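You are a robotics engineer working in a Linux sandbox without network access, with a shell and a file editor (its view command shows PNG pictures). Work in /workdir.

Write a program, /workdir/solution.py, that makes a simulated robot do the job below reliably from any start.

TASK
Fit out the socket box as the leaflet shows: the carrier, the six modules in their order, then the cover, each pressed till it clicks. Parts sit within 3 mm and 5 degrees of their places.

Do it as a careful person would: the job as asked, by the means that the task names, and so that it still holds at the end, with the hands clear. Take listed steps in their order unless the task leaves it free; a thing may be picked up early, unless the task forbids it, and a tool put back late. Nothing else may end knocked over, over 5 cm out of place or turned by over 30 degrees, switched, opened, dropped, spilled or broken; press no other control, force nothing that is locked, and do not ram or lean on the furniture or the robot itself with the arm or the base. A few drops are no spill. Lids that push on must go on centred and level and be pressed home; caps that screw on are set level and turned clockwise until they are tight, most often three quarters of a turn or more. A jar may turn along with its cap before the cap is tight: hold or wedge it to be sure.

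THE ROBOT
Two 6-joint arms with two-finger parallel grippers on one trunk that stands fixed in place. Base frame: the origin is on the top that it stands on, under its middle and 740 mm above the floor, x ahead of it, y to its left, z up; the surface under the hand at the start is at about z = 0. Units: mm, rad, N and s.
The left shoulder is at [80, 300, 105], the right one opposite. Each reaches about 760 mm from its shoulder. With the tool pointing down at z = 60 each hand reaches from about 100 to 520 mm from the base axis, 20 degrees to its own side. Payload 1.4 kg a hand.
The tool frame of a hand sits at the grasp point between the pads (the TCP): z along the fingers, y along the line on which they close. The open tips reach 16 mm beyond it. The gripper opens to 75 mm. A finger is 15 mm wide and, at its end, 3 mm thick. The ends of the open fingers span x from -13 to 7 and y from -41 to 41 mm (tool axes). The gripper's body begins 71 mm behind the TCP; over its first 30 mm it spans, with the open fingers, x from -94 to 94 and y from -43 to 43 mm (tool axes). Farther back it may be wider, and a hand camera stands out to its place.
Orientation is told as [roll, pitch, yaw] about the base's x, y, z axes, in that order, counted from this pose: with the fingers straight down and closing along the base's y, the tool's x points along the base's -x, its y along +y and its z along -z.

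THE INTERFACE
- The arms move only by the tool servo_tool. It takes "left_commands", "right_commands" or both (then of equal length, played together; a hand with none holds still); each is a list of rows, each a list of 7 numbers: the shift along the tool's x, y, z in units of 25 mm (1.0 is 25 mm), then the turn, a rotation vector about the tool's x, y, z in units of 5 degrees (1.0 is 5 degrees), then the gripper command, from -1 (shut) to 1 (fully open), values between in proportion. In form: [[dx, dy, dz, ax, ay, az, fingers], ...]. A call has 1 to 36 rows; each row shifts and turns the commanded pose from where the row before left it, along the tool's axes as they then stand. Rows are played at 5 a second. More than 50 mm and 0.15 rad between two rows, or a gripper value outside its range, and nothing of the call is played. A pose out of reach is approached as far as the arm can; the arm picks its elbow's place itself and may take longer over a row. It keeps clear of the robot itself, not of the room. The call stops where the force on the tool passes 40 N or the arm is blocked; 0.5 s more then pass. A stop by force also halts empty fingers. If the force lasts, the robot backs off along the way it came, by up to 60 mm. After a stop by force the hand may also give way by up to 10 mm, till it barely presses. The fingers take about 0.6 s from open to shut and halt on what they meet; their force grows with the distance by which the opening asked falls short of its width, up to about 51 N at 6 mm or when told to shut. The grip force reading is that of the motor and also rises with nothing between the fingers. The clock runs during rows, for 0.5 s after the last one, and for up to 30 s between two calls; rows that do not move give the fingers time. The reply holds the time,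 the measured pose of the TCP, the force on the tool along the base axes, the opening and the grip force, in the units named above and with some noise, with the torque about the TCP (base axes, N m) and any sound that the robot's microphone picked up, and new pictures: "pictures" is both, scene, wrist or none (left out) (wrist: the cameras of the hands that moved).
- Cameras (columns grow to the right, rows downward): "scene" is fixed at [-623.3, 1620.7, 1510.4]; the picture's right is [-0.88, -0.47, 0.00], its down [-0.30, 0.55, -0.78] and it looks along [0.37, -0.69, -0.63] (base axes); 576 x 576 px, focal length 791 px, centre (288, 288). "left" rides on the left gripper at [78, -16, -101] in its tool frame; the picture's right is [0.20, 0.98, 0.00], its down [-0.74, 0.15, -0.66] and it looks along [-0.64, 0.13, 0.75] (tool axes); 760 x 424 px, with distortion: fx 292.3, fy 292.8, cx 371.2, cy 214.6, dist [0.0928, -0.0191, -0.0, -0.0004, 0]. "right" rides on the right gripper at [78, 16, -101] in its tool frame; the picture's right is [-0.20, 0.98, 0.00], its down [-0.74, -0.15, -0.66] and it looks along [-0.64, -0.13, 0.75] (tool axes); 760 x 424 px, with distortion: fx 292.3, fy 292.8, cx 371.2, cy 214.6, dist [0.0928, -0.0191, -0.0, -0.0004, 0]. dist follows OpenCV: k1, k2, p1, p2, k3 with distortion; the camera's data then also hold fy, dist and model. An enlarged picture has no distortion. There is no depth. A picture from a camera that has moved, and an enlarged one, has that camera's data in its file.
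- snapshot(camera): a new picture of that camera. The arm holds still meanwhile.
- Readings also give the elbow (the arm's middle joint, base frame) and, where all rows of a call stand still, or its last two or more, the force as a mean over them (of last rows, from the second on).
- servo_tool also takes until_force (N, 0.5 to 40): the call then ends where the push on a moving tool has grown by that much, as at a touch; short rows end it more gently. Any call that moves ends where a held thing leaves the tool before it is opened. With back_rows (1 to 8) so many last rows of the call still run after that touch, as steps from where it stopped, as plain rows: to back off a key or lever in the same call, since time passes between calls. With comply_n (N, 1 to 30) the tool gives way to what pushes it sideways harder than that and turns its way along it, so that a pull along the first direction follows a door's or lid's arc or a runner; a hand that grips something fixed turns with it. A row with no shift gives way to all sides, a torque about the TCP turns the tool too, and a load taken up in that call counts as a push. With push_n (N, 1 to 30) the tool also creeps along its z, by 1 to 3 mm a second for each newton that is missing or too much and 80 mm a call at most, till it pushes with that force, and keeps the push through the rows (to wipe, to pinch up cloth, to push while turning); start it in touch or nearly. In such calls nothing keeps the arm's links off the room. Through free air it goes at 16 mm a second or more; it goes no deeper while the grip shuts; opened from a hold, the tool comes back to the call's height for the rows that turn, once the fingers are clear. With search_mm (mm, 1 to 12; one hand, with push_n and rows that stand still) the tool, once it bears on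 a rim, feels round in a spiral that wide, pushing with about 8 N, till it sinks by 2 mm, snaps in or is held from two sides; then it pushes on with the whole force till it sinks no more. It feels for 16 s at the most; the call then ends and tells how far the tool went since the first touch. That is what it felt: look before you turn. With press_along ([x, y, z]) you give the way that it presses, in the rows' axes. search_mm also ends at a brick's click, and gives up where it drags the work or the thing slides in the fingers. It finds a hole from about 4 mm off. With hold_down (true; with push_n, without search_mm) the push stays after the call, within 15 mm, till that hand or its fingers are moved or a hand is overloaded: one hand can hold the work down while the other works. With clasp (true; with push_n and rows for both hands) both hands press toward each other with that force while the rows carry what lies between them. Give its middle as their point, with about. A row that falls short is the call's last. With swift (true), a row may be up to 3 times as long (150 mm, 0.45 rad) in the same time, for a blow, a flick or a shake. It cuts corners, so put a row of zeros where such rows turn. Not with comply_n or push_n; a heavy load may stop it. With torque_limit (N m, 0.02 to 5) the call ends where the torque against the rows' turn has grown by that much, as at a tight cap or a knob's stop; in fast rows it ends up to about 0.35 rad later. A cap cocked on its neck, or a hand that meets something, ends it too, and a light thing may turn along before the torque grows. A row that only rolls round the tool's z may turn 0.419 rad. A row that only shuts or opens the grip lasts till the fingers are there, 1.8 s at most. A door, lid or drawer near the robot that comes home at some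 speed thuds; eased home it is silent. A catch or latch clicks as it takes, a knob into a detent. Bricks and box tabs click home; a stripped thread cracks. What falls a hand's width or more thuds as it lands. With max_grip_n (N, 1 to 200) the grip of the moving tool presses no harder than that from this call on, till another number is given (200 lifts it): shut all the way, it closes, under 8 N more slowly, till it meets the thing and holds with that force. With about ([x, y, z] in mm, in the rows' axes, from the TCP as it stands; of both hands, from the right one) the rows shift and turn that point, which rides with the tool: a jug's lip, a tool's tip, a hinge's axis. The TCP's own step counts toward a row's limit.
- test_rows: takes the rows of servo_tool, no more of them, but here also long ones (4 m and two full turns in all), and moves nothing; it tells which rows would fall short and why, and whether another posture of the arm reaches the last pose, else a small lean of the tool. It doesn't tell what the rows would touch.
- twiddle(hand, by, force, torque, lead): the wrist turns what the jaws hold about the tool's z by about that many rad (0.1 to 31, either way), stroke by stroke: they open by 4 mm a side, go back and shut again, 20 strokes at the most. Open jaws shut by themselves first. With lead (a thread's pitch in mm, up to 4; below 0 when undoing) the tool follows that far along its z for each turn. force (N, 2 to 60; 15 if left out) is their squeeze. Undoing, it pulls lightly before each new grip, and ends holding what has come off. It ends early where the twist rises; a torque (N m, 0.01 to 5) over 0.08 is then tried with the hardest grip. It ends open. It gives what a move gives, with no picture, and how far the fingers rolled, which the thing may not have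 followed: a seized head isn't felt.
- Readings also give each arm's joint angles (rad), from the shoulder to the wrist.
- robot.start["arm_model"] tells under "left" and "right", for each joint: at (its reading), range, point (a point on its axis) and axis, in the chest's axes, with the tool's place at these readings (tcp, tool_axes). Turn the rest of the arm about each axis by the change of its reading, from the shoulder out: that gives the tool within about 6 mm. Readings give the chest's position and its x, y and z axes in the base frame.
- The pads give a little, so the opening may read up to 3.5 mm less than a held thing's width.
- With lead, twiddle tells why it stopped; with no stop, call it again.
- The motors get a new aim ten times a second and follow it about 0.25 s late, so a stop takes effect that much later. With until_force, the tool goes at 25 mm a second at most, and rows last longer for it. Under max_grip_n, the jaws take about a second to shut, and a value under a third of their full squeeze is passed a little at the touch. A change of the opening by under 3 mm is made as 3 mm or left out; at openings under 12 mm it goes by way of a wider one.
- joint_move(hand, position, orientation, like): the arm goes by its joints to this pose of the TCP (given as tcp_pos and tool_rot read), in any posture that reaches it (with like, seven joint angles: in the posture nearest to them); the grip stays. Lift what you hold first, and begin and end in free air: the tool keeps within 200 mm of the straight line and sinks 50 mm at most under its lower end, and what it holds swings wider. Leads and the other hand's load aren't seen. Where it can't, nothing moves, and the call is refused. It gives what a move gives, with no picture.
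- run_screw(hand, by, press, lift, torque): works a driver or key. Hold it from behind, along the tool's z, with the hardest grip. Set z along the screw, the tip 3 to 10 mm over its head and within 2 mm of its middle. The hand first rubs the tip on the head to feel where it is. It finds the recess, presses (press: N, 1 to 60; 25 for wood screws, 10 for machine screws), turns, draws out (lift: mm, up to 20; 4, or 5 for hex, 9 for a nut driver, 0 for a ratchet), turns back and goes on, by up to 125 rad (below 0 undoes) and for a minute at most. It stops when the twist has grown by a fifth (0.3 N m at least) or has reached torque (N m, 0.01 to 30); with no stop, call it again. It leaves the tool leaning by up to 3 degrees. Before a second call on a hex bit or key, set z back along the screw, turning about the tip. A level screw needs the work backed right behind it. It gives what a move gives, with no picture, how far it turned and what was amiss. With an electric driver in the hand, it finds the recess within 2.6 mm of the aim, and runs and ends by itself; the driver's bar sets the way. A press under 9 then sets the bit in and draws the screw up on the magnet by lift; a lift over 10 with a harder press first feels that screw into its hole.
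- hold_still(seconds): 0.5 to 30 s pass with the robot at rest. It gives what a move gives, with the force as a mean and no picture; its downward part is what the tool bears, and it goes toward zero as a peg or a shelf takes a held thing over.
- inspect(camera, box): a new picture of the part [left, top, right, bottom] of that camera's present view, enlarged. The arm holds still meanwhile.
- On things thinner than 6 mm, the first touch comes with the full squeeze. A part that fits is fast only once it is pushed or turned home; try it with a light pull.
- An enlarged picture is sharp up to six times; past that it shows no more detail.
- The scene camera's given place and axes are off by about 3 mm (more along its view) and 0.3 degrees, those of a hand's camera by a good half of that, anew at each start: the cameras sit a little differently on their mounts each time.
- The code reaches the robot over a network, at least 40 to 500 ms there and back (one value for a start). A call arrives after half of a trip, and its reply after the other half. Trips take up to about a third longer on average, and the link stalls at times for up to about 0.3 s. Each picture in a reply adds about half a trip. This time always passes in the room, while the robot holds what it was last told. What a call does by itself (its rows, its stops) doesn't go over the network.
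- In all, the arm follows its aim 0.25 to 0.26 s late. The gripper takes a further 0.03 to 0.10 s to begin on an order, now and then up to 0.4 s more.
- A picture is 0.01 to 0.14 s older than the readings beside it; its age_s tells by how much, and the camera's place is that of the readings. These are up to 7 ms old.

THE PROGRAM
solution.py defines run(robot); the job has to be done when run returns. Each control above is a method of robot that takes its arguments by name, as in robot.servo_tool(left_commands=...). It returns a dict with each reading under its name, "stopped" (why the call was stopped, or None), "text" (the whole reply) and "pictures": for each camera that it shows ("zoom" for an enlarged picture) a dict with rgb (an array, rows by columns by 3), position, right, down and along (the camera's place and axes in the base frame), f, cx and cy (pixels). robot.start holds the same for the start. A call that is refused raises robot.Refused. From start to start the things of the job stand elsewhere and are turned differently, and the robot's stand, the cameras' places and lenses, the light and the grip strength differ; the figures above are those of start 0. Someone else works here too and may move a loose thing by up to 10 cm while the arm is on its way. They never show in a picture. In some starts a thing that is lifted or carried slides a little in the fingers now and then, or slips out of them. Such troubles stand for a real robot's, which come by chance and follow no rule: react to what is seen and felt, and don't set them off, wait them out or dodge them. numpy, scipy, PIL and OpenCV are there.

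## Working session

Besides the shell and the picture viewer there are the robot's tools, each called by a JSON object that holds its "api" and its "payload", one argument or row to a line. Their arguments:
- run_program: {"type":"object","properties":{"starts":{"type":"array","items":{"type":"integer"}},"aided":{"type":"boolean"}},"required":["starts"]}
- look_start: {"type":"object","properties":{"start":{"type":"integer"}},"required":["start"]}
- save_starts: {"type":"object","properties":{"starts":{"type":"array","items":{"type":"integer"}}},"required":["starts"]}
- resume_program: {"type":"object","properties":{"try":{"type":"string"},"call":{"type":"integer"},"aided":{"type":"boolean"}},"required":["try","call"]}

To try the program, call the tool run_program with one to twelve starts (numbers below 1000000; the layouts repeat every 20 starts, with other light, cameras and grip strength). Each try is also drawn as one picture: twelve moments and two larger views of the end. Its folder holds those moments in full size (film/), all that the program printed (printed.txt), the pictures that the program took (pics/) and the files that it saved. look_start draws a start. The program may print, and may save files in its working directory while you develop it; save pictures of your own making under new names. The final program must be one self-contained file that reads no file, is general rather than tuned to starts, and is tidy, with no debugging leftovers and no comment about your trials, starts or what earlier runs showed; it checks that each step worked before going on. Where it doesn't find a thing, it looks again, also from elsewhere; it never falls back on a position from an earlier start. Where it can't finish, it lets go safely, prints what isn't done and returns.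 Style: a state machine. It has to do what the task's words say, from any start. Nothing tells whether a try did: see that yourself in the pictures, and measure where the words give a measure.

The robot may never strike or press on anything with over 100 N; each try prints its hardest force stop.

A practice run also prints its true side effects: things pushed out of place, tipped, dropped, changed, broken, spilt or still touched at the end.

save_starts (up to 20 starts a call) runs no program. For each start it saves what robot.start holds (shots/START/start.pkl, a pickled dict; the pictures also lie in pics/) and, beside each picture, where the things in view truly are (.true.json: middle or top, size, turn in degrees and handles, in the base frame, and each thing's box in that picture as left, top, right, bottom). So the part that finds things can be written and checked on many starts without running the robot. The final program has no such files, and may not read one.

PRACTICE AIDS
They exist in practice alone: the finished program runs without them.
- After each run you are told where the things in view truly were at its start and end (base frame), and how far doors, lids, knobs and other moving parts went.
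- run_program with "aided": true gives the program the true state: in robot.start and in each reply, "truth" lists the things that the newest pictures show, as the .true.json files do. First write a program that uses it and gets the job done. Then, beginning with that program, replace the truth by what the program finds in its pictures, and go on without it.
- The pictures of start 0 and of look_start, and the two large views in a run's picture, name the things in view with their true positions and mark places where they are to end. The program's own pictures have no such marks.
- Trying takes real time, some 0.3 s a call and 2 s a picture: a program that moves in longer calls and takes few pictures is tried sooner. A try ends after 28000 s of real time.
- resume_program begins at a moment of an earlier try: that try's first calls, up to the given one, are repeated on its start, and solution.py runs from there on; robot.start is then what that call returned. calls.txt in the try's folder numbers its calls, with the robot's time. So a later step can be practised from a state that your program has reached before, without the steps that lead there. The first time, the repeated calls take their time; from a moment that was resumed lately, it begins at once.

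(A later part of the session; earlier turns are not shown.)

```bash
cd /workdir; sed -n 1,290p src/p8*.py
```

```text
# ---------------------------------------------------------------- the job

class Job:
    """The state machine. Each state does one step, checks it and returns the next state."""

    ASIDES = [(0, 0), (0, 0), (1.3, 0), (-1.3, 0), (0, 1.5), (0, -1.5), (2.5, 0), (-2.5, 0)]

    def __init__(self, robot):
        self.robot, self.rng = robot, np.random.default_rng(0)
        self.arms = [Arm(robot, 'left'), Arm(robot, 'right')]
        self.room = Room(self.arms)
        self.arm = self.part = self.plan = self.choice = self.place = None
        self.first_views, self.searches, self.taps, self.along = None, 0, 0, 2

    # ------------------------------------------------------------ getting about

    def travel(self, arm, goal):
        """Takes the arm to these joint angles by a clear way, with the other arm out of the way."""
        self.park(self.arms[arm is self.arms[0]])
        self.move(arm, goal)

    def move(self, arm, goal):
        if arm.slack(goal) < -0.01:
            raise Interrupted('a pose is out of reach')
        if not arm.in_step:
            arm.get_in_step()
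        corners = arm.route(arm.q, goal, self.room.obstacles(arm, floor=85 if self.room.box_lost else 45), max(arm.width, arm.opening), arm.load, self.rng)
        if corners is None:
            raise Interrupted('no clear way')
        arm.go(corners)

    def park(self, arm):
        if np.abs(arm.parked - arm.q).max() > 0.15:
            self.move(arm, arm.parked)
            arm.in_step = False

    def sweep(self, arm):
        """Pictures of all that lies within the arm's reach."""
        views = []
        if arm.held is None:
            arm.set_fingers(0)
        for reach, height, lean, headings in ((190, 200, 14, (-55, -15, 25, 60)), (290, 215, 22, (50, 17, -17, -50))):
            for heading in headings:
                self.travel(arm, arm.outlook(heading * DEG, reach, height, lean * DEG))
                views.append(self.without_load(arm.look()))
        return views

    @staticmethod
    def without_load(view):
        arm = view.arm
        if arm.held:
            view.block(arm.held.shape.hulls(arm.tool @ inverse(arm.grasp)), 1.5)
        return view

    def viewpoints(self, arm, shape, placed, count, nearest, farthest):
        """Joint angles from which the camera sees much of a shape, as unlike each other as may be."""
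        rng, n, middle = self.rng, 3000, carry(placed, shape.centre)
        rotations = (turns(0, rng.uniform(-0.6, 0.6, n)) @ turns(1, rng.uniform(-0.6, 0.6, n))
                     @ turns(2, rng.uniform(-np.pi, np.pi, n)) @ DOWN)
        rays = unit(arm.lens.rays(np.c_[rng.uniform(200, 560, n), rng.uniform(70, 170, n)])) @ arm.mount[:3, :3].T
        offsets = rays * rng.uniform(nearest, farthest, (n, 1)) + arm.mount[:3, 3]
        joints = arm.joints_for(pose(rotations, middle - (rotations @ offsets[..., None])[..., 0]))
        joints, chosen = joints[arm.slack(joints) > 0.12], []
        if len(joints):
            cameras = arm.tool_at(joints) @ arm.mount
            sights = cameras[:, :3, 3] - middle
            shown = arm.lens.shows(arm.lens.project(carry(inverse(cameras) @ placed, shape.points[::8]))).mean(1)
            merit = shown - length(sights) / 900 + np.minimum(unit(sights)[:, 2], 0.8)
            merit[arm.clearance(joints, self.room.obstacles(arm, floor=60, planning=True), FULL_OPEN) < 25] = -9
            traits = joints if count > 3 else 2 * unit(sights)
            for _ in range(count):
                novelty = np.min([length(traits - traits[k]) for k in chosen], axis=0) if chosen else 0
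                best = np.argmax(merit + 0.35 * np.minimum(novelty, 1.2))
                if merit[best] > -9:
                    chosen.append(best)
                    merit[best] = -9
        return sorted(joints[chosen], key=lambda q: q[5])

    def look_round(self):
        """Pictures of the box and of the table's back from new places."""
        views, shape = [], self.room.box_shape
        for arm in self.arms:
            for placed, count in (self.room.box, 3), (shift(20, arm.sign * 150), 1), (shift(20, arm.sign * 480), 1):
                for goal in self.viewpoints(arm, shape, placed, count, 250, 400):
                    self.travel(arm, goal)
                    views.append(arm.look())
        return views

    # ------------------------------------------------------------ looking

    def scene_view(self, middle, half):
        wide = View.of(self.robot.start['pictures']['scene'])
        box = frame_round(wide.pixels(middle + CORNERS * half), wide.size)
        return View.of(self.robot.inspect(camera='scene', box=box)['pictures']['zoom'])

    def locate_box(self, views):
        """Finds the box anywhere in the views."""
        shape, best = self.room.assembly(), None
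        for view in best_views(views, shape, shift(270, 50), 9):
            best = best_of([best, find_box(view, shape)])
            if best.edges > 0.6 and best.seen > 0.6:
                break
        if best is None or best.edges < 0.45:
            raise Interrupted('the box is not in sight')
        self.room.box = right_way_round(views, shape, flat_pose(*best.pose[:2, 3], 0, yaw_of(best.pose)))

    def calibrate(self, views):
        """Calibrates the arms on the box, from the views given and from more that are taken for it."""
        room, shape = self.room, self.room.box_shape
        calibration = Calibration(self.arms, room.box)

        def sight(view):
            known = sum(sighting[0] is view.arm for sighting in calibration.sightings) > 1
            room.update_views([view])
            fit = seek_near(view, shape, room.box, 25 if known else 70, (3 if known else 7) * DEG, (30, 30, 15, 0.06, 0.06, 0.1))
            good = fit.edges > 0.6 and fit.seen > 0.4
            self.note('sight', good, fit)
            if good:
                calibration.add(fit)
                calibration.solve()
                room.box = calibration.box
            return good

        for arm in self.arms:
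            for view in best_views([view for view in views if view.arm is arm], shape, room.box, 4):
                sight(view)
        for arm in self.arms:
            failures = 0
            for goal in self.viewpoints(arm, shape, room.box, 8, 200, 420):
                self.travel(arm, goal)
                failures += not sight(arm.look_at(carry(room.box, shape.corners)))
                if failures > 2:
                    raise Interrupted('the box is not where it was')
        room.update_views(views)
        room.box_height = room.box[2, 3]

    def study(self, part, guess):
        """Looks closely at a place from two sides; notes the part's pose if it lies there."""
        shape, views = part.shape, []
        middle = carry(guess, shape.centre)
        for arm in sorted(self.arms, key=lambda arm: length(arm.base - middle)):
            for goal in [] if views or arm.held else self.viewpoints(arm, shape, guess, 2, 190, 400):
                self.travel(arm, goal)
                views.append(arm.look_at(middle + (carry(guess, shape.corners) - middle) * (1.2 if part.frame else 1.7)))
        merit, placed = recognise(views, part, guess) if views else (0, None)
        self.note('study', part, merit, placed, views, guess)
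        if merit > 0.42:
            part.pose, part.in_doubt = placed, False
        return merit > 0.42

    def note(self, *what):
        pass

    def find_parts(self, views):
        """Finds each loose part that is no longer where it was seen, on the table or else on the box."""
        room = self.room
        for part in room.loose:
            fits = [track(view, part.shape, part.pose, 8, 0, (3, 3, 2, 0.02, 0.02, 0.05))
                    for view in best_views(views, part.shape, part.pose, 3)]
            if max((fit.score for fit in fits), default=0) < 0.45 and not self.study(part, part.pose):
                part.pose = None
        for part in sorted(room.missing, key=lambda part: (not part.frame, part.paint in ('white', 'dark'), part.paint == 'dark')):
            taken = [other.middle for other in room.parts if other.pose is not None and not other.frame and not part.frame]
            for guess in islice(candidates(self.top_maps(views, part), part, taken), 6):
                if self.study(part, guess):
                    break

    def top_maps(self, views, part):
        """Maps to seek a part in: of the table, then of what is new on it, on the box's plate and on its top."""
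        room = self.room
        yield TopMap(room.masked(views, True), 23)
        for height in 23, 40, RIM + part.entry / 2 + 8 * (part is room.parts[-1]):
            yield TopMap(room.masked(views, False), height, self.first_views)

    def watch(self, arm, part, rises=(0,)):
        """Fits a loose part anew from where the hand is; it may lie higher than thought by one of the rises."""
        view = arm.look_at(part.middle + (carry(part.pose, part.shape.corners) - part.middle) * (1.1 if part.frame else 1.5))
        self.room.block_nearer(view, part)
        view.screens = [(self.room.assembly(), self.room.box)]
        fit = max((track(view, part.shape, shift(z=rise) @ part.pose, 12, (3 if part.frame else 10) * DEG, (8, 8, 3, 0.05, 0.05, 0.15))
                   for rise in rises), key=lambda fit: fit.merit)
        self.note('watch', part, fit.merit, fit.pose, [view], part.pose)
        if fit.edges * (0.65 + 0.35 * fit.paint) < 0.5 or fit.seen < 0.15:
            part.in_doubt = True
            raise Interrupted(f'the {part.name} is not as it was')
        part.pose = fit.pose @ QUARTER_TURN if pins_across([view], part, fit.pose) else fit.pose

    def check_hold(self, arm, doubt=0.0):
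        """Checks that the part is still in the fingers, and sees how it sits there.

        Against a cluttered ground, a new fit has to beat the old one by the doubt.
        """
        part = arm.held
        if arm.width < arm.held_width - 6:
            raise Interrupted(f'the {part.name} is not in the fingers')
        view = arm.look_at(carry(arm.tool @ inverse(arm.grasp), part.shape.corners + CORNERS * 8))
        view.blocked, view.screens = view.behind_fingers, [(self.room.assembly(), self.room.box)]
        steady, fit = in_fingers(view, part, arm.tool, arm.grasp)
        self.note('hold', part, fit.merit, fit.pose, [view], steady.pose, steady.merit)
        if fit.edges > 0.4 and fit.merit > steady.merit * (1 + doubt) - 0.02:
            arm.grasp = inverse(fit.pose) @ arm.tool
            if pins_across([view], part, fit.pose):
                arm.grasp = QUARTER_TURN @ arm.grasp
                raise Interrupted(f'the {part.name} is held crosswise')

    def watch_box(self, arm, along=2.0, covered=None):
        """Fits the box anew from where the hand is; its place along its length is known to within that much."""
        room, shape = self.room, self.room.assembly()
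        view = self.without_load(arm.look_at(carry(room.box, shape.corners)))
        if covered:
            view.block(covered.shape.hulls(covered.pose), 2)
        level = flat_pose(*room.box[:2, 3], room.box_height, yaw_of(room.box))
        sigmas, last = (along, 2, 1, 0.002, 0.002, 0.01), shift(z=room.box[2, 3] - room.box_height) @ level
        fit = track(view, shape, level, 8 if along > 1 else 0, 1.5 * DEG, sigmas, level)
        for aside in (0, 2.5, -2.5) if fit.edges < 0.62 else ():
            other = track(view, shape, last @ shift(y=aside), 0, 0, sigmas, level)
            fit = other if other.edges > fit.edges + 0.04 else fit
        self.note('box', self.part or room.parts[0], fit.edges, fit.pose, [view], room.box)
        if fit.edges < 0.4 or fit.seen < 0.08:
            room.box_lost = True
            raise Interrupted('the box is not where it was')
        room.box = fit.pose

    # ------------------------------------------------------------ states

    def survey(self):
        """Looks over the table, finds the box, calibrates the arms on it and finds the rest."""
        room, views = self.room, []
        for arm in self.arms:
            arm.calibration = np.zeros(len(ARM_SPREADS))
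            self.park(arm)
        scene = [self.scene_view((270, 50, 30), (140, 210, 0)), self.scene_view((540, 80, 130), (60, 350, 130))]
        table = np.array(list(product(range(120, 400, 10), range(-450, 450, 10), [0.0])))
        for arm in self.arms:
            own = self.sweep(arm)
            arm.tint = np.median(np.vstack([sample(view.image, view.pixels(table))[
                view.shows(view.pixels(table)) & (length(table - view.camera[:3, 3]) < 450)] for view in own]), axis=0)
            for view in own:
                view.balance(arm.tint)
            views += own
        self.locate_box(views + scene[:1])
        self.calibrate(views)
        room.leaflet = find_leaflet(views + scene[1:], room.leaflet_shape)
        if room.leaflet is None:
            raise Interrupted('the leaflet is not in sight')
        self.find_parts(views)
        room.find_boards(room.masked(views, True))
        self.note('survey', views)
        self.first_views = views
        return self.choose

    def search(self):
        """Looks for the box and the parts again."""
        room = self.room
        views = [view for arm in self.arms for view in self.sweep(arm)]
        shape = room.assembly()
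        fits = [track(view, shape, room.box, 8, 0, (3, 3, 2, 0.003, 0.003, 0.01)) for view in best_views(views, shape, room.box, 3)]
        if room.box_lost or max((fit.edges for fit in fits), default=0) < 0.5:
            self.locate_box(views)
            room.box_lost = False
            for arm in self.arms:
                for goal in self.viewpoints(arm, shape, room.box, 1, 200, 420):
                    self.travel(arm, goal)
                    self.watch_box(arm)
        if not any(arm.held for arm in self.arms):
            self.find_parts(views + (self.look_round() if self.searches else []))
            self.searches = self.searches + 1 if room.missing else 0
            if room.missing:
                raise Interrupted(f'the {room.missing[0].name} is not in sight')
        return self.choose

    def choose(self):
        """Picks the next part, or one that is in its way, and the arm and grasp to take it with."""
        room, part = self.room, self.room.next_part
        if part is None:
            return None
        if room.box_lost:
            return self.search
        for arm in self.arms:
            if arm.held:
                self.arm, self.part, self.plan = arm, arm.held, Plan(room, arm.held)
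                return self.carry
        if any(other.in_doubt for other in room.loose):
            return self.recheck
        if part.pose is None or room.missing and self.searches < 2:
            return self.search
        plan = self.way_to(part)
        costs = plan.choices()
        if costs.min() == np.inf:
            part.in_doubt = True
```

```bash
cd /workdir; sed -n 291,560p src/p8*.py; cat src/p9*.py
```

```text
            raise Interrupted(f'the {part.name} is out of reach')
        side, self.choice = np.unravel_index(costs.argmin(), costs.shape)
        self.arm, self.part, self.plan = self.arms[side], plan.part, plan
        self.note('choice', costs.min())
        return self.pick

    def way_to(self, part):
        """The plan for a part, or for a neighbour that had better be moved out of its way first."""
        plan = Plan(self.room, part)
        cost = plan.choices().min()
        near = sorted(self.room.loose, key=lambda other: length(other.middle - part.middle))[1:4]
        for group in [[other] for other in near] + [near]:
            if cost > 20 + plan.choices(group).min():
                clearing = min((Plan(self.room, other) for other in group), key=lambda other: other.choices().min())
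                if clearing.choices().min() < min(cost, 60):
                    return clearing
        return plan

    def recheck(self):
        """Takes a closer look at the parts that did not show as expected."""
        for part in self.room.loose:
            if part.in_doubt and not self.study(part, part.pose):
                part.pose = None
        return self.choose

    def pick(self):
        """Comes over the part, looks, goes down, grips and lifts."""
        arm, part, grasps = self.arm, self.part, self.plan.grasps
        width = grasps.widths[self.choice]
        part.failed_grasps.append(part.pose @ grasps.poses[self.choice])
        self.travel(arm, arm.joints_for(hover_over(part.pose @ grasps.poses[self.choice])))
        arm.set_fingers(min(width + FINGER_ROOM, FULL_OPEN))
        self.watch(arm, part)
        goal, costs = part.pose @ grasps.poses[self.choice], self.plan.choices()
        if not self.close_by(arm, hover_over(goal), 20) or not costs[self.arms.index(arm), self.choice] < costs.min() + 8:
            return self.choose
        arm.line(hover_over(goal, 30))
        arm.line(hover_over(goal, 18))
        self.watch(arm, part)
        goal = part.pose @ grasps.poses[self.choice]
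        if not self.close_by(arm, hover_over(goal, 18), 8):
            arm.line(hover_over(arm.tool, 27))
            return self.choose
        arm.line(hover_over(goal, 13))
        arm.settle(hover_over(goal, 13), PAD, 25, 1.2)
        arm.line(goal, 6)
        arm.settle(goal, PAD, 25, 1.2)
        miss = carry(goal, PAD) - carry(arm.tool, PAD)
        self.note('down', miss)
        if length(miss) > 4:
            raise Interrupted(f'the fingers did not get round the {part.name}')
        arm.set_fingers(0)
        self.note('grip', arm.width, width)
        if not width - 5 < arm.width < width + 2.5:
            raise Interrupted(f'the fingers did not close on the {part.name}')
        arm.held, arm.held_width, arm.grasp = part, arm.width, inverse(part.pose) @ arm.tool
        arm.line(hover_over(arm.tool))
        self.check_hold(arm)
        part.failed_grasps.clear()
        return self.carry

    @staticmethod
    def close_by(arm, goal, reach):
        way = step_between(arm.tool, goal)
        return length(way[:3]) < reach and length(way[3:]) < reach * DEG

    def carry(self):
        """Decides between taking the part to its seat and setting it down for a better grasp."""
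        arm, part = self.arm, self.part
        twins = np.array([arm.grasp, HALF_TURN @ arm.grasp])
        costs = self.plan.seat_costs(arm, twins, np.full(2, arm.width))
        upright = arm.grasp[2, 2] < -np.cos(38 * DEG) and abs(arm.grasp[1, 1]) > 0.9
        seating = costs.min() if upright and part is self.room.next_part else np.inf
        if seating > self.plan.setting_down:
            cost, self.place = self.plan.best_place(arm)
            self.note('carry', seating, cost)
            if cost < seating:
                return self.set_down
        if seating == np.inf:
            raise Interrupted(f'there is no place for the {part.name}')
        arm.grasp = twins[costs.argmin()]
        return self.approach

    def set_down(self):
        """Sets the part down, lets go and sees how it stands."""
        arm, part = self.arm, self.part
        self.travel(arm, arm.joints_for(hover_over(self.place @ arm.grasp)))
        self.check_hold(arm)
        goal = self.place @ arm.grasp
        arm.line(hover_over(goal, 8))
        arm.line(hover_over(goal, -1), 4)
        arm.relax()
        part.pose, part.moves = arm.tool @ inverse(arm.grasp), part.moves + 1
        self.let_go(arm, HOVER)
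        self.watch(arm, part)
        return self.choose

    def let_go(self, arm, rise):
        arm.held = None
        arm.set_fingers(min(arm.held_width + FINGER_ROOM + 2, FULL_OPEN))
        arm.line(hover_over(arm.tool, rise))

    def over_seat(self, height):
        """The tool's pose with the part that high over its seat; once it has jammed, a little to a new side each time."""
        aside = self.ASIDES[self.part.jams % len(self.ASIDES)]
        return self.room.box @ shift(*aside, height) @ self.part.seat @ self.arm.grasp

    def side_stops(self):
        """Joint angles on either side of the box from which the part shows against the plainest ground, the better first."""
        arm, part, room, stops = self.arm, self.part, self.room, []
        obstacles, clutter = room.obstacles(arm, planning=True), Obstacles(room.standing_blocks(), -1000)
        corners = carry(inverse(arm.grasp), part.shape.corners)
        behind = np.linspace(corners, 2 * corners - arm.mount[:3, 3], 6).reshape(-1, 3)
        for side in (1, -1):
            offsets = np.array(list(product((0, -50, 50), side * np.array([70, 90, 115]), (15, 45))))
            tools = pose(position=offsets @ room.box[:3, :3].T) @ self.over_seat(part.entry)
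            joints = arm.joints_for(tools)
            fine = np.nonzero(arm.slack(joints) > 0.03)[0]
            fine = fine[arm.clearance(joints[fine], obstacles, arm.width, arm.load) > 15]
            if len(fine):
                plain = np.minimum(clutter.gaps(carry(tools[fine], behind)), 10).mean(1)
                merits = 20 * plain * (not part.frame) - length(offsets[fine])
                stops.append((merits.max(), joints[fine[merits.argmax()]]))
        return [joints for _, joints in sorted(stops, key=lambda stop: -stop[0])]

    def approach(self):
        """From beside the box, sees where its ends are and how the part sits in the fingers."""
        arm, part = self.arm, self.part
        stops = self.side_stops()[:2 if part.frame else 1]
        for k, goal in enumerate(stops):
            self.travel(arm, goal)
            self.watch_box(arm, 0.4 if k else 2)
        self.check_hold(arm)
        self.along = 0.2 if part.frame and stops else 2
        return self.steer

    def steer(self):
        """Brings the part just over its place, till a look shows it lined up."""
        arm, part = self.arm, self.part
        self.travel(arm, arm.joints_for(self.over_seat(part.entry)))
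        for k, height in enumerate([part.entry - 3] + [part.mouth + 2.5] * 7):
            self.watch_box(arm, self.along)
            if part.frame and k < 3:
                self.check_hold(arm, 0.1)
            foot = part.shape.corners[::2]
            miss = carry(inverse(self.over_seat(height) @ inverse(arm.grasp)) @ arm.tool @ inverse(arm.grasp), foot) - foot
            self.note('over', np.abs(miss).max(0))
            if k > 1 and np.abs(miss[:, :2]).max() < 0.6 + 0.05 * k and abs(miss[:, 2].mean()) < 2.5:
                break
            goal = self.over_seat(height)
            if length(step_between(arm.tool, goal)[:3]) > 2.5:
                arm.line(goal, 6)
            arm.settle(goal, carry(inverse(arm.grasp), np.zeros(3)), part.shape.half[0], 0.7 if k else 1.5)
        return self.lower

    def lower(self):
        """Lowers the part into its place; where it stays too high, it is lifted for another try."""
        arm, part = self.arm, self.part
        arm.clicked, self.taps = False, 0
        arm.line(self.over_seat(0), 4)
        self.note('lowered', arm.clicked)
        if not arm.clicked and self.height_over_seat() > part.snug + min(part.jams, 4):
            self.withdraw()
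        return self.press

    def withdraw(self):
        self.part.jams += 1
        self.arm.line(hover_over(self.arm.tool, self.part.entry - self.height_over_seat()), 6)
        raise Interrupted(f'the {self.part.name} did not go in')

    def height_over_seat(self):
        return step_between(self.room.box @ self.part.seat, self.arm.tool @ inverse(self.arm.grasp))[2]

    def bear_down(self, tool):
        """Presses ever harder from that pose of the tool, till the part clicks."""
        arm = self.arm
        try:
            for force in (8, 14, 20, 26, 32):
                if not arm.clicked:
                    arm.push(force, PAD, arm.joints_for(tool))
                    self.note('pushed', force, arm.clicked)
            arm.relax()
        except Interrupted as reason:
            print('The press ended early:', reason)

    def press(self):
        """Presses the part home through the grip, and lets go."""
        self.bear_down(self.over_seat(0))
        self.note('lowered', self.arm.clicked)
        if not self.arm.clicked and self.height_over_seat() > 5:
            self.withdraw()
        self.part.pose = self.room.box @ self.part.seat
        self.let_go(self.arm, 35)
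        return self.verify

    def verify(self):
        """A part that has clicked is fitted. Any other is looked at, and pressed again or taken up anew."""
        arm, part = self.arm, self.part
        part.fitted = arm.clicked
        if not part.fitted:
            self.watch_box(arm, covered=part)
            self.watch(arm, part, range(0, int(part.mouth), 4))
            miss = step_between(self.room.box @ part.seat, part.pose)
            self.note('verify', miss)
            if length(miss[:2]) < 3.5 and miss[2] < 10 and length(miss[3:]) < 5 * DEG and self.taps < 2:
                return self.tap
        arm.line(hover_over(arm.tool, 20))
        return self.choose

    def tap(self):
        """Presses on the part with the fingertips: in a socket's bowl, on the carrier's middle rib, else on the rims."""
        arm, part = self.arm, self.part
        self.taps += 1
        top, opening = ((BOWL_FLOOR, 0) if part.socket else (CAP_TOP, 34) if not part.frame else
                        (CARRIER_TOP, 20) if part.paint == 'dark' else (COVER_TOP, 50))
        rotation = self.over_seat(0)[:3, :3]
        goal = pose(rotation, carry(self.room.box @ part.seat, top * EZ) - rotation @ (1, 0, TIP))
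        above = 16 if part.socket else 7
        arm.line(hover_over(goal, above + 8))
        arm.set_fingers(opening)
        arm.line(hover_over(goal, above), 6)
        arm.settle(hover_over(goal, above), PAD, 25, 1.0)
        arm.line(goal, 4)
        self.bear_down(goal)
        part.pose = self.room.box @ part.seat
        arm.line(hover_over(goal, above + 15))
        arm.set_fingers(min(arm.held_width + FINGER_ROOM, FULL_OPEN))
        return self.verify

    def recover(self):
        """Frees the hands after a setback."""
        for arm in self.arms:
            if arm.held and arm.width < arm.held_width - 6:
                arm.held.pose, arm.held = None, None
            if arm.held is None and arm.opening == 0 and arm.width > 5:
                arm.set_fingers(min(arm.width + FINGER_ROOM, FULL_OPEN))
            if arm.tool[2, 3] < 115:
                arm.line(hover_over(arm.tool, min(45, 125 - arm.tool[2, 3])))
        return self.choose if self.first_views else self.survey

    def finish(self):
        """Sets down what is still held, takes the hands away and tells what is left to do."""
        for arm in self.arms:
            for step in (self.put_away, self.park):
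                try:
                    step(arm)
                except Interrupted as reason:
                    print(f'The {arm.side} arm could not clear away: {reason}.')
        left = [part.name for part in self.room.parts if not part.fitted]
        print('Not fitted: ' + ', '.join(left) + '.' if left else 'All parts are fitted.')

    def put_away(self, arm):
        if arm.held:
            self.arm, self.part = arm, arm.held
            self.place = Plan(self.room, arm.held).best_place(arm)[1]
            if self.place is None:
                raise Interrupted(f'there is no place for the {arm.held.name}')
            self.set_down()


MOST_STEPS, MOST_SETBACKS, MOST_SEARCHES = 300, 25, 5


def run(robot):
    job, setbacks = Job(robot), 0
    state = job.survey
    for _ in range(MOST_STEPS):
        try:
            state = state()
        except (Interrupted, np.linalg.LinAlgError) as reason:
            print(f'Setback in {state.__name__}: {reason}.')
            setbacks += 1
            state = job.recover
        if state is None or setbacks > MOST_SETBACKS or job.searches >= MOST_SEARCHES:
            break
    job.finish()
```

```bash
cd /workdir; cat src/p7*.py; cat dev/hooks.py dev/x3.py dev/x4.py dev/guard.py
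```

```text
# ---------------------------------------------------------------- choosing grasps and places

HOVER, FINGER_ROOM = 45.0, 11.0


def hover_over(tools, height=HOVER):
    """The tool poses raised, in the plane between the fingers."""
    closing = tools[..., :3, 1]
    return pose(position=height * unit(EZ - closing * closing[..., 2:])) @ tools


class Grasps:
    """The ways to hold a part: tool poses in its axes, widths, drawbacks, and which can seat it."""

    LEANS = range(-170, 181, 10)

    def __init__(self, part):
        rows, half = [], part.shape.half
        if part.frame:
            tips = 8.5 if part.paint == 'dark' else 7
            for yaw, lean, along in product((0, 180), range(-30, 31, 10), (0, -25, 25, -50, 50)):
                rows.append((yaw, 0, lean, along, tips + self.overhang(lean), 2 * half[1], (along / 25) ** 2 + (lean / 20) ** 2, 1))
        else:
            for yaw, lean in product((0, 180, 90, 270), self.LEANS):
                width = 2 * half[1 if yaw % 180 == 0 else 0]
                if abs(lean) <= 30:
                    rows.append((yaw, 0, lean, 0, CAP_FOOT + 3 + self.overhang(lean), width, (lean / 25) ** 2, yaw % 180 == 0))
                elif abs(lean) <= 120:
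                    rows.append((yaw, 0, lean, 2.5 * np.sign(lean), 32, width, 0.5, 0))
                else:
                    rows.append((yaw, 0, lean, 0, 10, width - 3, 1, 0))
            out = 8 if part.socket else 2.5
            for roll, lean in product((90, -90), self.LEANS):
                rows.append((0, roll, lean, out * np.sin(lean * DEG), half[2] + out * np.cos(lean * DEG), 2 * half[2], 2.5, 0))
        yaw, roll, lean, aside, height, self.widths, self.drawbacks, seats = np.array(rows, float).T
        sides = shift(z=half[2]) @ pose(turns(2, yaw * DEG) @ turns(0, roll * DEG)) @ shift(z=-half[2])
        self.poses = sides @ pose(turns(1, lean * DEG) @ DOWN, np.c_[aside, 0 * aside, height]) @ shift(*-PAD)
        self.seats = seats > 0

    @staticmethod
    def overhang(lean):
        """How far a fingertip reaches below the middle of its pad."""
        return 5 * np.cos(lean * DEG) + 6 * abs(np.sin(lean * DEG))


class Plan:
    """What it costs to get a part to its seat, from each grasp and from each free place on the table."""

    ASKEW = 2.0

    def __init__(self, room, part):
        self.room, self.part, self.grasps = room, part, Grasps(part)
        self.setting_down = 5.0 + 3 * max(part.moves - 2, 0)
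        self.failed = np.reshape(part.failed_grasps, (-1, 4, 4))
        self.seating = np.min([[self.seat_costs(arm, twin @ self.grasps.poses, self.grasps.widths) for arm in room.arms]
                               for twin in (np.eye(4), HALF_TURN)], axis=0)
        self.seating[:, ~self.grasps.seats] = np.inf
        self.onward, self.places, self.from_place = self.seating, None, None
        if part in room.loose and self.choices().min() > self.setting_down:
            self.add_places()

    def strain(self, arm, tools, widths, hover=HOVER, without=()):
        """How risky it is to come down to each of these tool poses; infinite where it can't be done."""
        costs = np.full(len(tools), np.inf)
        index = np.nonzero((tools[:, 2, 2] < -0.45) & (length(tools[:, :3, 3] - arm.base) < 700))[0]
        index = index[arm.slack(arm.backward(tools[index])) > -0.1]
        low, high = arm.joints_for(tools[index]), arm.joints_for(hover_over(tools[index], hover))
        slack = np.minimum(arm.slack(low), arm.slack(high))
        obstacles = self.room.obstacles(arm, (self.part, *without), planning=True)
        for width in np.unique(widths[index]):
            own = (slack > 0.03) & (widths[index] == width)
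            if own.any():
                gap = np.min([arm.clearance(q[own], obstacles, min(width + FINGER_ROOM, FULL_OPEN), wary=2.5)
                              for q in (low, (low + high) / 2, high)], axis=0)
                costs[index[own]] = np.where(gap > 0.7, (0.1 / slack[own]) ** 2 + (3 / np.maximum(gap, 0.7)) ** 2, np.inf)
        return costs + 1 + tools[:, 2, 2]

    def seat_costs(self, arm, grasps, widths):
        """The cost of seating the part with each grasp; one that hides a module's foot from the camera is dear."""
        hidden = np.maximum(grasps[:, 2, 0] - 0.09, 0) * (not self.part.frame)
        tools = shift(z=5) @ self.room.box @ self.part.seat @ grasps
        return self.strain(arm, tools, widths, self.part.entry - 5) + (hidden / 0.12) ** 2

    def hold_costs(self, places, without=()):
        """The cost of each grasp by each arm at each of these poses of the part."""
        tools, widths = (places[:, None] @ self.grasps.poses).reshape(-1, 4, 4), np.tile(self.grasps.widths, len(places))
        return np.array([self.strain(arm, tools, widths, without=without).reshape(len(places), -1) for arm in self.room.arms])

    def picks(self, without=()):
        """The cost of taking the part from where it lies, by arm and grasp; one like those that failed is dear."""
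        tools = self.part.pose @ self.grasps.poses
        likeness = np.exp(15 * (np.einsum('nij,kij->nk', tools[:, :3, :3], self.failed[:, :3, :3]) - 3)).sum(1)
        hidden = np.array([self.share_hidden(hover_over(tools, 18) @ arm.mount, without) for arm in self.room.arms])
        return self.hold_costs(self.part.pose[None], without)[:, 0] + self.grasps.drawbacks + 1.5 * likeness ** 2 + 12 * hidden ** 2

    def share_hidden(self, cameras, without):
        """How much of a module other things hide from each of these cameras."""
        if self.part.frame:
            return np.zeros(len(cameras))
        shape = self.part.shape
        corners = carry(self.part.pose, shape.centre + 0.7 * CORNERS * shape.half)
        sights = corners[:, None] + unit(cameras[:, None, :3, 3] - corners)[:, :, None] * np.arange(8, 90, 8)[:, None]
        gaps = Obstacles(self.room.standing_blocks((self.part, *without)), -1000).gaps(sights.reshape(len(cameras), -1, 3))
        return (gaps.reshape(sights.shape[:3]) < 0).any(2).mean(1)

    def choices(self, without=()):
        return self.picks(without) + self.onward

    def free_places(self):
        """Poses in which the part could rest on a flat top, clear of other things."""
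        part, shape, places = self.part, self.part.shape, []
        standing = Obstacles(self.room.standing_blocks((part,)), -1000)
        spots, chosen = np.array(list(product(range(140, 520, 10), range(-560, 680, 10), [20.0]))), []
        spots = spots[np.ptp(self.room.level(spots[:, None] + CORNERS * 18), axis=1) == 0]
        room = np.minimum(standing.gaps(spots[:, None])[:, 0], 80)
        while room.max() > 40:
            chosen.append(spots[room.argmax()] * (1, 1, 0))
            room[length(spots[:, :2] - chosen[-1][:2]) < 48] = 0
        spots = np.reshape(chosen, (-1, 3))
        lying = (abs(part.pose[2, 1]) > 0.6, part.pose[2, 2] < 0.6 or not part.socket)
        rests = [(np.eye(3), np.pi)] + [(turns(axis, 85 * DEG), 2 * np.pi) for axis in (0, 1) if lying[axis] and not part.frame]
        for rotation in np.vstack([turns(2, np.arange(12) * span / 12) @ rest for rest, span in rests]):
            corners = (shape.corners - shape.centre) @ rotation.T
            levels = self.room.level(spots[:, None] + corners * (1 if part.frame else 0.7))
            flat = np.ptp(levels, axis=1) == 0
            placed = pose(rotation, spots[flat] + (levels[flat, :1] - corners[:, 2].min()) * EZ - rotation @ shape.centre)
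            places.append(placed[standing.gaps(carry(placed, part.balls()[:, :3])).min(1) > 28])
        return np.vstack(places)

    def add_places(self):
        """Also weighs the ways that set the part down once or twice."""
        self.places = self.free_places()
        if not len(self.places):
            return
        holds = self.hold_costs(self.places)
        puts = holds
        if not self.part.frame:
            by_lean = holds.reshape(*holds.shape[:2], -1, len(Grasps.LEANS))
            askew = np.minimum(np.roll(by_lean, 1, -1), np.roll(by_lean, -1, -1)).reshape(holds.shape)
            puts = np.minimum(holds, askew + self.ASKEW)
        for _ in range(2):
            self.from_place = (holds + self.grasps.drawbacks + self.onward[:, None]).min((0, 2))
            self.onward = np.minimum(self.seating, (puts + self.from_place[:, None]).min(1) + self.setting_down)

    def best_place(self, arm):
        """Where to set down what that arm holds: the cost, and the part's pose when it is let go."""
        if self.places is None:
            self.add_places()
        tilts = (0,) if self.part.frame else (0, 5, -5, 10, -10)
        options = []
        for tilt, twin in product(tilts if len(self.places) else (), (np.eye(4), HALF_TURN)):
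            turned = self.places @ twin
            axis = arm.grasp[:3, 1]
            poses = shift(z=abs(tilt) * 0.15) @ turned @ nudged(np.eye(4), np.r_[0, 0, 0, axis * tilt * DEG], self.part.shape.centre)
            costs = self.strain(arm, poses @ arm.grasp, np.full(len(poses), arm.width)) + self.ASKEW * (tilt / 10) ** 2
            costs += np.minimum(self.from_place, 1000)
            options.append((costs.min() + self.setting_down, poses[costs.argmin()]))
        return min(options, key=lambda option: option[0], default=(np.inf, None))


import pickle as _pk,time as _tm,re as _re,copy as _cp
np.set_printoptions(precision=1,suppress=True,linewidth=190)
cv2.setNumThreads(1)
K6=np.array([1,1,1,57.3,57.3,57.3]);LOG=[];_T0=_tm.process_time();TR={};NC=[0];PL=[]
def say(*a):print(f'[{NC[0]} {_tm.process_time()-_T0:.0f}]',*a,file=_LF,flush=True)
_LF=open('log.txt','w')
def tname(n):return n.split()[-1] if n in('socket box','socket strip leaflet') else n.split()[1]+'board' if 'board' in n else n.split()[0]
def ttruth(r):return {tname(t['name']):t for t in r.get('truth') or []}
def keep(**k):LOG.append(k)
class Spy:
    def __init__(s,r):s.r=r;s.start=r.start;s.Refused=r.Refused;TR.update(ttruth(r.start))
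    def __getattr__(s,n):
        if n[0]=='_':raise AttributeError(n)
        def call(**k):
            try:o=getattr(s.r,n)(**k)
            except s.Refused as e:say('REFUSED',n,e);raise
            NC[0]+=1;TR.update(ttruth(o))
            extra=[l for l in o['text'].split('\n') if not _re.match(r'(stops so far|time|left_|right_|chest|(left|right) joints allow)',l)]
            if n in('servo_tool','joint_move') and (extra or o['stopped']):say('TEXT',o['stopped'],' | '.join(extra)[:300])
            return o
        return call
def packview(v):
    d=dict(v.__dict__);d['screens']=[];d['arm']=v.arm and v.arm.side;d['image']=cv2.imencode('.jpg',np.clip(v.image,0,255).round().astype(np.uint8),[1,97,cv2.IMWRITE_JPEG_SAMPLING_FACTOR,cv2.IMWRITE_JPEG_SAMPLING_FACTOR_444])[1]
    for k in('blocked','behind_fingers'):
        if d.get(k) is not None:d[k]=cv2.imencode('.png',d[k])[1]
    return d
def vs(part,P):
    t=TR.get(part.name.split()[0])
    return f"{carry(P,part.shape.centre)-t['centre']} tilt {tilt_of(P)/DEG:.0f}/{t['tilt']} yaw {(yaw_of(P)/DEG-t['yaw']+90)%180-90:.0f}" if t and P is not None else ''
def report(job):
    room=job.room
    for n,P,c in[('box',room.box,np.array([0,0,29.])),('leaflet',room.leaflet,np.array([0,0,133.]))]+[('moduleboard' if s.half[0]<120 else 'coverboard',P,s.centre) for P,s in room.boards]:
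        t=TR.get(n)
        if t:say(n,carry(P,c)-t['centre'],f'yaw {(yaw_of(P)/DEG-t["yaw"]+180)%360-180:.1f}')
    say('missing',[p.name for p in room.parts if p.pose is None])
    for a in job.arms:say(a.side,a.calibration[:6]/DEG,a.calibration[9:15]*K6,a.calibration[15:]*K6)
def _note(job,tag,*w):
    arm=job.arm;room=job.room
    off=lambda:step_between(room.box@job.part.seat,arm.tool@inverse(arm.grasp))*K6
    if tag in('study','watch','hold','box'):
        part,m,P,views,guess=w[:5]
        keep(tag=tag,n=NC[0],part=part.name,m=m,P=P,guess=guess,views=[packview(v) for v in views],tool=arm and arm.tool,fitted=[p.fitted for p in room.parts],box=room.box,truth=dict(TR),width=arm and arm.width)
        if P is None:return say(tag,part.name,'no view')
        d=step_between(guess,P,part.shape.centre if tag!='box' else part.seat[:3,3]+26*EZ)*K6
        say(tag,part.name.split()[0],f'{m:.2f}',*[f'{x:.2f}' for x in w[5:]],d if tag!='study' else '',vs(part,P) if tag in('study','watch') else f'inhand {carry(inverse(arm.tool)@P,part.shape.centre)} {(inverse(arm.tool)@P)[1,:3]*57.3}' if tag=='hold' else '')
    elif tag=='sight':
        if not w[0]:say('BADSIGHT',w[1].view.arm.side,f'{w[1].edges:.2f} {w[1].seen:.2f}');keep(tag='box',n=NC[0],part='carrier',m=w[1].edges,P=w[1].pose,guess=room.box,views=[packview(w[1].view)],fitted=[0]*8,truth=dict(TR))
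    elif tag=='survey':keep(tag=tag,views=[packview(v) for v in w[0]],truth=dict(TR),parts=[p.pose for p in room.parts],box=room.box,leaflet=room.leaflet,cal=[a.calibration for a in job.arms]);report(job)
    elif tag=='choice':g=job.plan.grasps.poses[job.choice];say('CHOICE',job.part.name,arm.side,f'cost {w[0]:.1f} lean {np.arccos(-g[2,2])/DEG:.0f} tool tilt {np.arccos(-(job.part.pose@g)[2,2])/DEG:.0f} seat',job.plan.seating[job.arms.index(arm),job.choice])
    elif tag in('over','lowered','pushed'):say(tag,*w,off() if arm.held else '','F',arm.reply[arm.side+'_wrist_force'],'w',arm.width)
    elif tag=='verify':say(tag,w[0]*K6,*w[1:])
    else:say(tag,*w)
Job.note=_note
_fp=Job.find_parts
def _find_parts(job,views):
    if job.first_views:keep(tag='search',n=NC[0],views=[packview(v) for v in views],truth=dict(TR),parts=[p.pose for p in job.room.parts],fitted=[p.fitted for p in job.room.parts],box=job.room.box)
    _fp(job,views)
Job.find_parts=_find_parts
def dump():_pk.dump(LOG,open('log.pkl','wb'))
def checkpoint(job,name):
    r=job.robot;job.robot=None;fv=job.first_views;job.first_views=1
    for a in job.arms:a.robot=None;a.reply={k:v for k,v in a.reply.items() if k!='pictures'};a.lens.image=None
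    _pk.dump((job,name,NC[0],TR,r.start['pictures']['scene']),open(f'ck{NC[0]}.pkl','wb'));job.robot=r;job.first_views=fv
    for a in job.arms:a.robot=r
def restore(robot,path):
    job,name,NC[0],tr,scene=_pk.load(open(path,'rb'));TR.update(tr);job.robot=robot
    robot.start=dict(robot.start,pictures={'scene':scene})
    for a in job.arms:a.robot=robot
    return job,getattr(job,name)
def tr(job,part=None):
    job.robot.snapshot(camera=job.arm.side);t=TR[(part or job.part).name.split()[0]];b=TR['box']
    d=turns(2,-b['yaw']*DEG)@(np.array(t['centre'])-b['centre']);say('  TRUE',d[:2],t['foot_top_z'],'tilt',t['tilt'],'yaw',(t['yaw']-b['yaw']+90)%180-90,'box',b['centre'],b['yaw'])
def judge(job):
    for cam in('scene',):job.robot.snapshot(camera=cam)
    if 'box' not in TR:return
    b=TR['box'];out=[]
    for p in job.room.parts:
        t=TR[p.name.split()[0]];d=turns(2,-b['yaw']*DEG)@(np.array(t['centre'])-b['centre'])-p.seat[:3,3]
        dz=t['foot_top_z'][0]-(52 if p.name=='carrier' else 58 if p.frame else 42);yaw=(t['yaw']-b['yaw']+90)%180-90
        if length(d[:2])>2.2 or abs(dz)>1.1 or abs(yaw)>2 or t['tilt']>2:out.append(f'{p.name} {d[:2]} {dz} yaw {yaw} tilt {t["tilt"]}')
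    print('JUDGE',out or 'ok',''.join(str(int(p.fitted)) for p in job.room.parts),'states',CNT)
CNT={}
def loop(job,state,stop,n=80,fails=4):
    try:
        for k in range(n):
            say('==',state.__name__,job.part.name if job.part and state.__name__ in('verify','press') else '')
            if state.__name__ in('survey','search','set_down','approach','tap','pick'):CNT[state.__name__]=CNT.get(state.__name__,0)+1
            if job.first_views:checkpoint(job,state.__name__)
            try:state=state()
            except Interrupted as e:
                say('INTERRUPTED',e);print(NC[0],state.__name__,str(e)[:90]);fails-=1;state=job.recover if fails>0 else None
            if state is None or stop(job,state) or job.searches>=MOST_SEARCHES:break
    finally:dump()
import sys as _sy,types as _ty
_m=_sy.modules['sol']=_ty.ModuleType('sol')
for _k,_v in list(globals().items()):
    if isinstance(_v,type) and _v.__module__=='<run_path>':_v.__module__='sol';setattr(_m,_k,_v)
def run(robot):
    job=Job(Spy(robot));loop(job,job.survey,lambda job,state:False,200,10);job.finish();judge(job)
def run(robot):
    spy=Spy(robot);job=Job(spy);rng=np.random.default_rng(int(abs(robot.start['left_tcp_pos'][0])*1000));cur=['']
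    todo={p.name:rng.choice(['set_down','approach','approach','steer','none']) for p in job.room.parts}
    for n in('carrier','cover'):
        if rng.random()<.4:todo[n]='none'
    base=spy.__getattr__('servo_tool')
    def servo_tool(**k):
        key=[x for x in k if x.endswith('_commands')][0];arm=job.arms[key[0]=='r'];rows=k[key]
        if arm.held and todo[arm.held.name]==cur[0] and len(rows)>6:
            todo[arm.held.name]='none';n=rng.integers(2,min(len(rows),28)+1)
            o=base(**{key:rows[:n]+[[0]*6+[1]]*3+[[0]*6+[-1]]*4});o['stopped']='DEV DROP '+arm.held.name+f" from {np.round(o[arm.side+'_tcp_pos'])}"
            robot.snapshot(camera='scene');NC[0]+=1
            return o
        return base(**k)
    spy.servo_tool=servo_tool
    def stop(job,state):cur[0]=state.__name__
    loop(job,job.survey,stop,300,22);job.finish();judge(job)
import faulthandler as _fh, os as _os
_os.environ['OMP_NUM_THREADS']=_os.environ['OPENBLAS_NUM_THREADS']='1'
_fh.dump_traceback_later(3000,exit=True)
```

```bash
cd /workdir; cat dev/lib.py; ls runs | tail -30; for r in 57 52; do d=$(ls -d runs/027_start$r* | head -1); echo $d; grep -n "study\|missing\|INTERR" $d/log.txt | head -30 | cut -c1-150; done
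```

```text
import os,glob,json,pickle,time,sys
os.environ['OMP_NUM_THREADS']=os.environ['OPENBLAS_NUM_THREADS']='1'
for _f in sorted(glob.glob('/workdir/src/p*.py')): exec(compile(open(_f).read(),_f,'exec'))
cv2.setNumThreads(1)
np.set_printoptions(precision=2,suppress=True,linewidth=190)
LAY=[0,1,2,6,7,9,11,12,13,19]
def truth(s):
    T={}
    for c in('scene','left','right'):
        for t in json.load(open(f'/workdir/shots/{s%20}/pics/000_{c}.true.json'))['things']:
            n=t['name'];T[n.split()[-1] if n in('socket box','socket strip leaflet') else n.split()[1]+'board' if 'board' in n else n.split()[0]]=t
    return T
def szooms(s): return dict(zip(['box','carrier','cover','board','leaflet'],sorted(glob.glob(f'/workdir/runs/008_start{s}/pics/*zoom.png'))))
def loadpic(f):
    p=json.load(open(f[:-4]+'.json'));p['rgb']=cv2.imread(f)[:,:,::-1].copy();return p
def loadpng(f): return View.of(loadpic(f))
def bgr(v,sc=1): return cv2.resize(np.clip(v.image[:,:,::-1],0,255).astype(np.uint8),None,fx=sc,fy=sc,interpolation=cv2.INTER_CUBIC if sc>=1 else cv2.INTER_AREA)
def draw(v,m,T,sc=1,im=None,col=(0,255,0)):
    if im is None: im=bgr(v,sc)
    X=inverse(v.camera)@T
    ok=~m.hides(m.points,inverse(X)[:3,3])
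    for p,d in zip(m.points[ok],m.tangents[ok]):
        P=carry(X,np.array([p-d*.7,p+d*.7]))
        if P[0,2]<20:continue
        a,b=(v.project(P)+.5)*sc-.5
        if abs(a).max()<5000: cv2.line(im,tuple((a*16).astype(int)),tuple((b*16).astype(int)),col,1,cv2.LINE_AA,4)
    return im
def label(im,t,y=14): cv2.putText(im,t,(3,y),0,0.45,(0,0,0),3);cv2.putText(im,t,(3,y),0,0.45,(0,255,255),1);return im
def grid(ims,cols):
    h=max(i.shape[0] for i in ims);w=max(i.shape[1] for i in ims);m=np.zeros((-(-len(ims)//cols)*h,cols*w,3),np.uint8)
    for k,i in enumerate(ims):m[k//cols*h:k//cols*h+i.shape[0],k%cols*w:k%cols*w+i.shape[1]]=i
    return m
def loadlog(run):
    L=[e for e in pickle.load(open(f'/workdir/runs/{run}/log.pkl','rb')) if 'pic' in e]
    for e in L:e['pic']['rgb']=cv2.imdecode(e['pic']['rgb'],1)
    return L
def bundle(make,D,obs,reaches,prior=(30,30,30,.2,.2,.2),quiet=False):
    """obs: [view,pose]; fits the dims in D"""
    D=dict(D);free=list(D);n=len(free)
    for reach in reaches:
        m=make(**D);dP=[]
        cnt=None
        ends=lambda m:np.array(m.lines)
        E0=ends(m);sp=None
        # per-point line index and fraction
        li=[];fr=[];k=0
        for j,(a,b) in enumerate(m.lines):
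            c=1
            t=(m.points[k]-a)@(b-a)/((b-a)@(b-a));c=int(round(.5/t))
            li+=[j]*c;fr+=[(i+.5)/c for i in range(c)];k+=c
        li=np.array(li);fr=np.array(fr)[:,None]
        for k in free:
            dE=(ends(make(**{**D,k:D[k]+.001}))-E0)/.001;dP.append(dE[li,0]*(1-fr)+dE[li,1]*fr)
        dP=np.array(dP);A=np.eye(n)*.3;b=np.zeros(n);sc=[]
        for o in obs:
            f=Fit(o[0],m,o[1],prior,[reach,reach],False);o[1]=f.pose;sc.append(f.edges)
            r,Jp=f.misses();Jd=(dP[:,f.index]*Jp[:,:3]).sum(2).T
            s=max(reach/o[0].grain(f.pose[:3,3]),.9);w=np.sqrt(f.strength/(1+(r/(.7*s))**2))/s
            Jp=np.vstack([Jp*w[:,None],np.diag(1/np.array(prior))]);Jd=np.vstack([Jd*w[:,None],np.zeros((6,n))]);r=np.r_[r*w,np.zeros(6)]
            Q,_=np.linalg.qr(Jp);Jd-=Q@(Q.T@Jd);r=r-Q@(Q.T@r);A+=Jd.T@Jd;b+=Jd.T@r
        for k,x in zip(free,-np.linalg.solve(A,b)):D[k]+=x
    sd=np.sqrt(np.diag(np.linalg.inv(A)))
    print(' '.join(f'{k}={D[k]:.2f}({e:.2f})' for k,e in zip(free,sd)),'scores',np.percentile(sc,[0,10,50,90]))
    return D
def read_pose(r,side): return pose(Rotation.from_euler('xyz',r[side+'_tool_rot']).as_matrix()@DOWN,r[side+'_tcp_pos'])
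def mount(side,s=0):
    st=pickle.load(open(f'/workdir/shots/{s%20}/start.pkl','rb'));return inverse(read_pose(st,side))@View.of(st['pictures'][side]).camera
MOUNT={s:mount(s) for s in('left','right')}
def handview(p,side,w):
    v=View.of(p);T=v.camera@inverse(MOUNT[side]);v.block([carry(T,h) for h in finger_hulls(w)+[body_hull()]],2.5);v.side=side;v.q=Chain(side).backward(T);return v
def sweepviews(run,n=16):
    fs=sorted(glob.glob(f'/workdir/runs/{run}/pics/*left.png')+glob.glob(f'/workdir/runs/{run}/pics/*right.png'))
    return [handview(loadpic(f),'left' if 'left' in f else 'right',0) for f in fs if '/000_' not in f][:n]
def unpack(d):
    v=View.__new__(View);v.screens=[];v.__dict__.update(d);v.image=cv2.imdecode(d['image'],1).astype(np.float32)
    for k in('blocked','behind_fingers'):
        if d.get(k) is not None:setattr(v,k,cv2.imdecode(d[k],0))
    return v
def runlog(run,tags=None):
    L=[e for e in pickle.load(open(f'/workdir/runs/{run}/log.pkl','rb')) if tags is None or e['tag'] in tags]
    for e in L:e['views']=[unpack(v) for v in e.get('views',[])]
    return L
PARTS={p.name:p for p in parts_in_order()}
K6=np.array([1,1,1,57.3,57.3,57.3])
def assembly(fitted):
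    r=Room([None,None])
    for p,f in zip(r.parts,fitted):p.fitted=f
    return r.assembly()
def shown(e,k=0,sc=1,raw=False):
    v=e['views'][k];m=assembly(e['fitted']) if e['tag']=='box' else PARTS[e['part']].shape
    im=bgr(v,sc)
    if not raw:
        b=cv2.resize(v.blocked,im.shape[1::-1])>0;im[b]=im[b]*.7+np.array([0,0,40])
        if e['P'] is not None:draw(v,m,e['P'],sc,im)
    return label(im,f"{e['n']} {e['tag']} {e['part']} {e['m']:.2f}")
sys.modules['sol']=sys.modules['__main__']
def ck(run,n):
    job=pickle.load(open(f'/workdir/runs/{run}/ck{n}.pkl','rb'))[0]
    for p in job.room.parts:
        for k,v in dict(in_doubt=False,failed_grasps=[],moves=0).items():p.__dict__.setdefault(k,v)
    return job
def alllog(runs,tags,f=lambda e:True):
    out=[]
    for r in runs:
        for d in sorted(glob.glob(f'/workdir/runs/{r}*')):
            if not os.path.exists(d+'/log.pkl'):continue
            for e in pickle.load(open(d+'/log.pkl','rb')):
                if e['tag'] in tags and f(e):e['run']=d.split('/')[-1];e['packed']=e.pop('views',[]);out.append(e)
    return out
def opened(e):e=dict(e);e['views']=[unpack(v) for v in e['packed']];return e
023_start20
023_start21
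023_start22
023_start23
024_start38
024_start40
024_start41
024_start42
024_start43
024_start44
024_start45
024_start46
024_start47
024_start48
024_start49
024_start50
025_start49
026_start49
027_start38
027_start42
027_start47
027_start49
027_start51
027_start52
027_start53
027_start54
027_start55
027_start56
027_start57
027_start59
runs/027_start57
2:[88 18] study cover 0.68  [ 0.5  1.  -0.5] tilt 1/0 yaw -0
3:[93 23] study carrier 0.77  [-0.3  1.2 -0.6] tilt 0/0 yaw -0
4:[100 26] study yellow 0.69  [-0.8  0.5  0.4] tilt 86/85 yaw -5
5:[105 28] study green 0.74  [-0.8  0.7  0.5] tilt 85/85 yaw 1
6:[109 30] study blue 0.68  [-1.1 -1.7 -0.2] tilt 85/85 yaw -20
7:[114 32] study red 0.76  [-1.3  0.1  0.5] tilt 18/18 yaw 0
8:[118 35] study white 0.66  [-1.2 -0.4  1.1] tilt 1/0 yaw -0
9:[124 43] study black 0.39  [ 39.6 291.8  26.9] tilt 70/78 yaw -14
10:[130 44] study black 0.51  [ 44.  170.5   8.6] tilt 175/78 yaw -16
15:[130 51] missing []
82:[208 57] INTERRUPTED the black rocker is out of reach
86:[212 58] study black 0.49  [ 38.1 191.2  26.3] tilt 17/78 yaw 69
88:[212 60] INTERRUPTED the black rocker is out of reach
92:[216 61] study black 0.52  [ 33.9 192.9  30.1] tilt 19/78 yaw 71
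94:[216 63] INTERRUPTED the black rocker is out of reach
98:[220 64] study black 0.57  [ 33.2 213.2  32.7] tilt 18/78 yaw 72
100:[220 66] INTERRUPTED the black rocker is out of reach
104:[224 67] study black 0.64  [ 33.5 193.   33.3] tilt 19/78 yaw 74
110:[232 69] INTERRUPTED the black rocker is not as it was
114:[240 70] study black 0.58  [ 33.6 201.2  44.6] tilt 89/78 yaw 59
116:[240 73] INTERRUPTED the black rocker is out of reach
120:[244 74] study black 0.55  [ 27.2 196.5  59. ] tilt 82/78 yaw 76
128:[255 78] INTERRUPTED the fingers did not close on the black rocker
137:[273 81] INTERRUPTED the fingers did not close on the black rocker
143:[277 85] INTERRUPTED the black rocker is not as it was
147:[281 86] study black 0.49  [ 24.4 209.9  63.6] tilt 86/78 yaw 67
152:[283 89] INTERRUPTED the black rocker is not as it was
runs/027_start52
7:[88 20] study cover 0.76  [ 0.1 -0.1 -0.4] tilt 1/0 yaw 0
8:[94 26] study carrier 0.79  [ 0.5 -2.  -0. ] tilt 11/11 yaw -0
9:[100 28] study yellow 0.73  [ 1.7 -2.4 -1.4] tilt 69/68 yaw 1
10:[105 31] study green 0.70  [ 1.8 -0.5  0.7] tilt 85/85 yaw 0
11:[109 33] study blue 0.73  [ 1.1 -2.2 -0.6] tilt 86/85 yaw -21
12:[114 35] study red 0.75  [ 1.6 -1.5 -0.4] tilt 0/0 yaw 0
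13:[120 44] study white 0.34  [-119.4  315.9   49.2] tilt 88/22 yaw -8
14:[125 45] study white 0.42  [-80.6 317.3  29. ] tilt 175/22 yaw -89
15:[129 47] study black 0.74  [3.5 0.6 2.2] tilt 86/85 yaw -5
20:[129 53] missing []
98:[224 60] INTERRUPTED the white socket is out of reach
102:[228 62] study white 0.47  [-79.9 321.7  25.3] tilt 176/22 yaw 2
104:[228 64] INTERRUPTED the white socket is out of reach
108:[232 65] study white 0.45  [-81.2 317.6  29.9] tilt 175/22 yaw 0
110:[232 68] INTERRUPTED the white socket is out of reach
114:[238 70] study white 0.48  [-89.1 316.4  27.3] tilt 175/22 yaw 89
116:[238 72] INTERRUPTED the white socket is out of reach
120:[243 73] study white 0.45  [-83.6 316.6  35.9] tilt 173/22 yaw -84
122:[243 76] INTERRUPTED the white socket is out of reach
126:[250 77] study white 0.39  [-87.8 313.9  31.6] tilt 178/22 yaw 4
129:[290 88] study white 0.25  [-400.4 -236.7   51.7] tilt 13/22 yaw -2
130:[294 88] study white 0.60  [ 2.5 -1.3 -0.3] tilt 21/22 yaw -0
```

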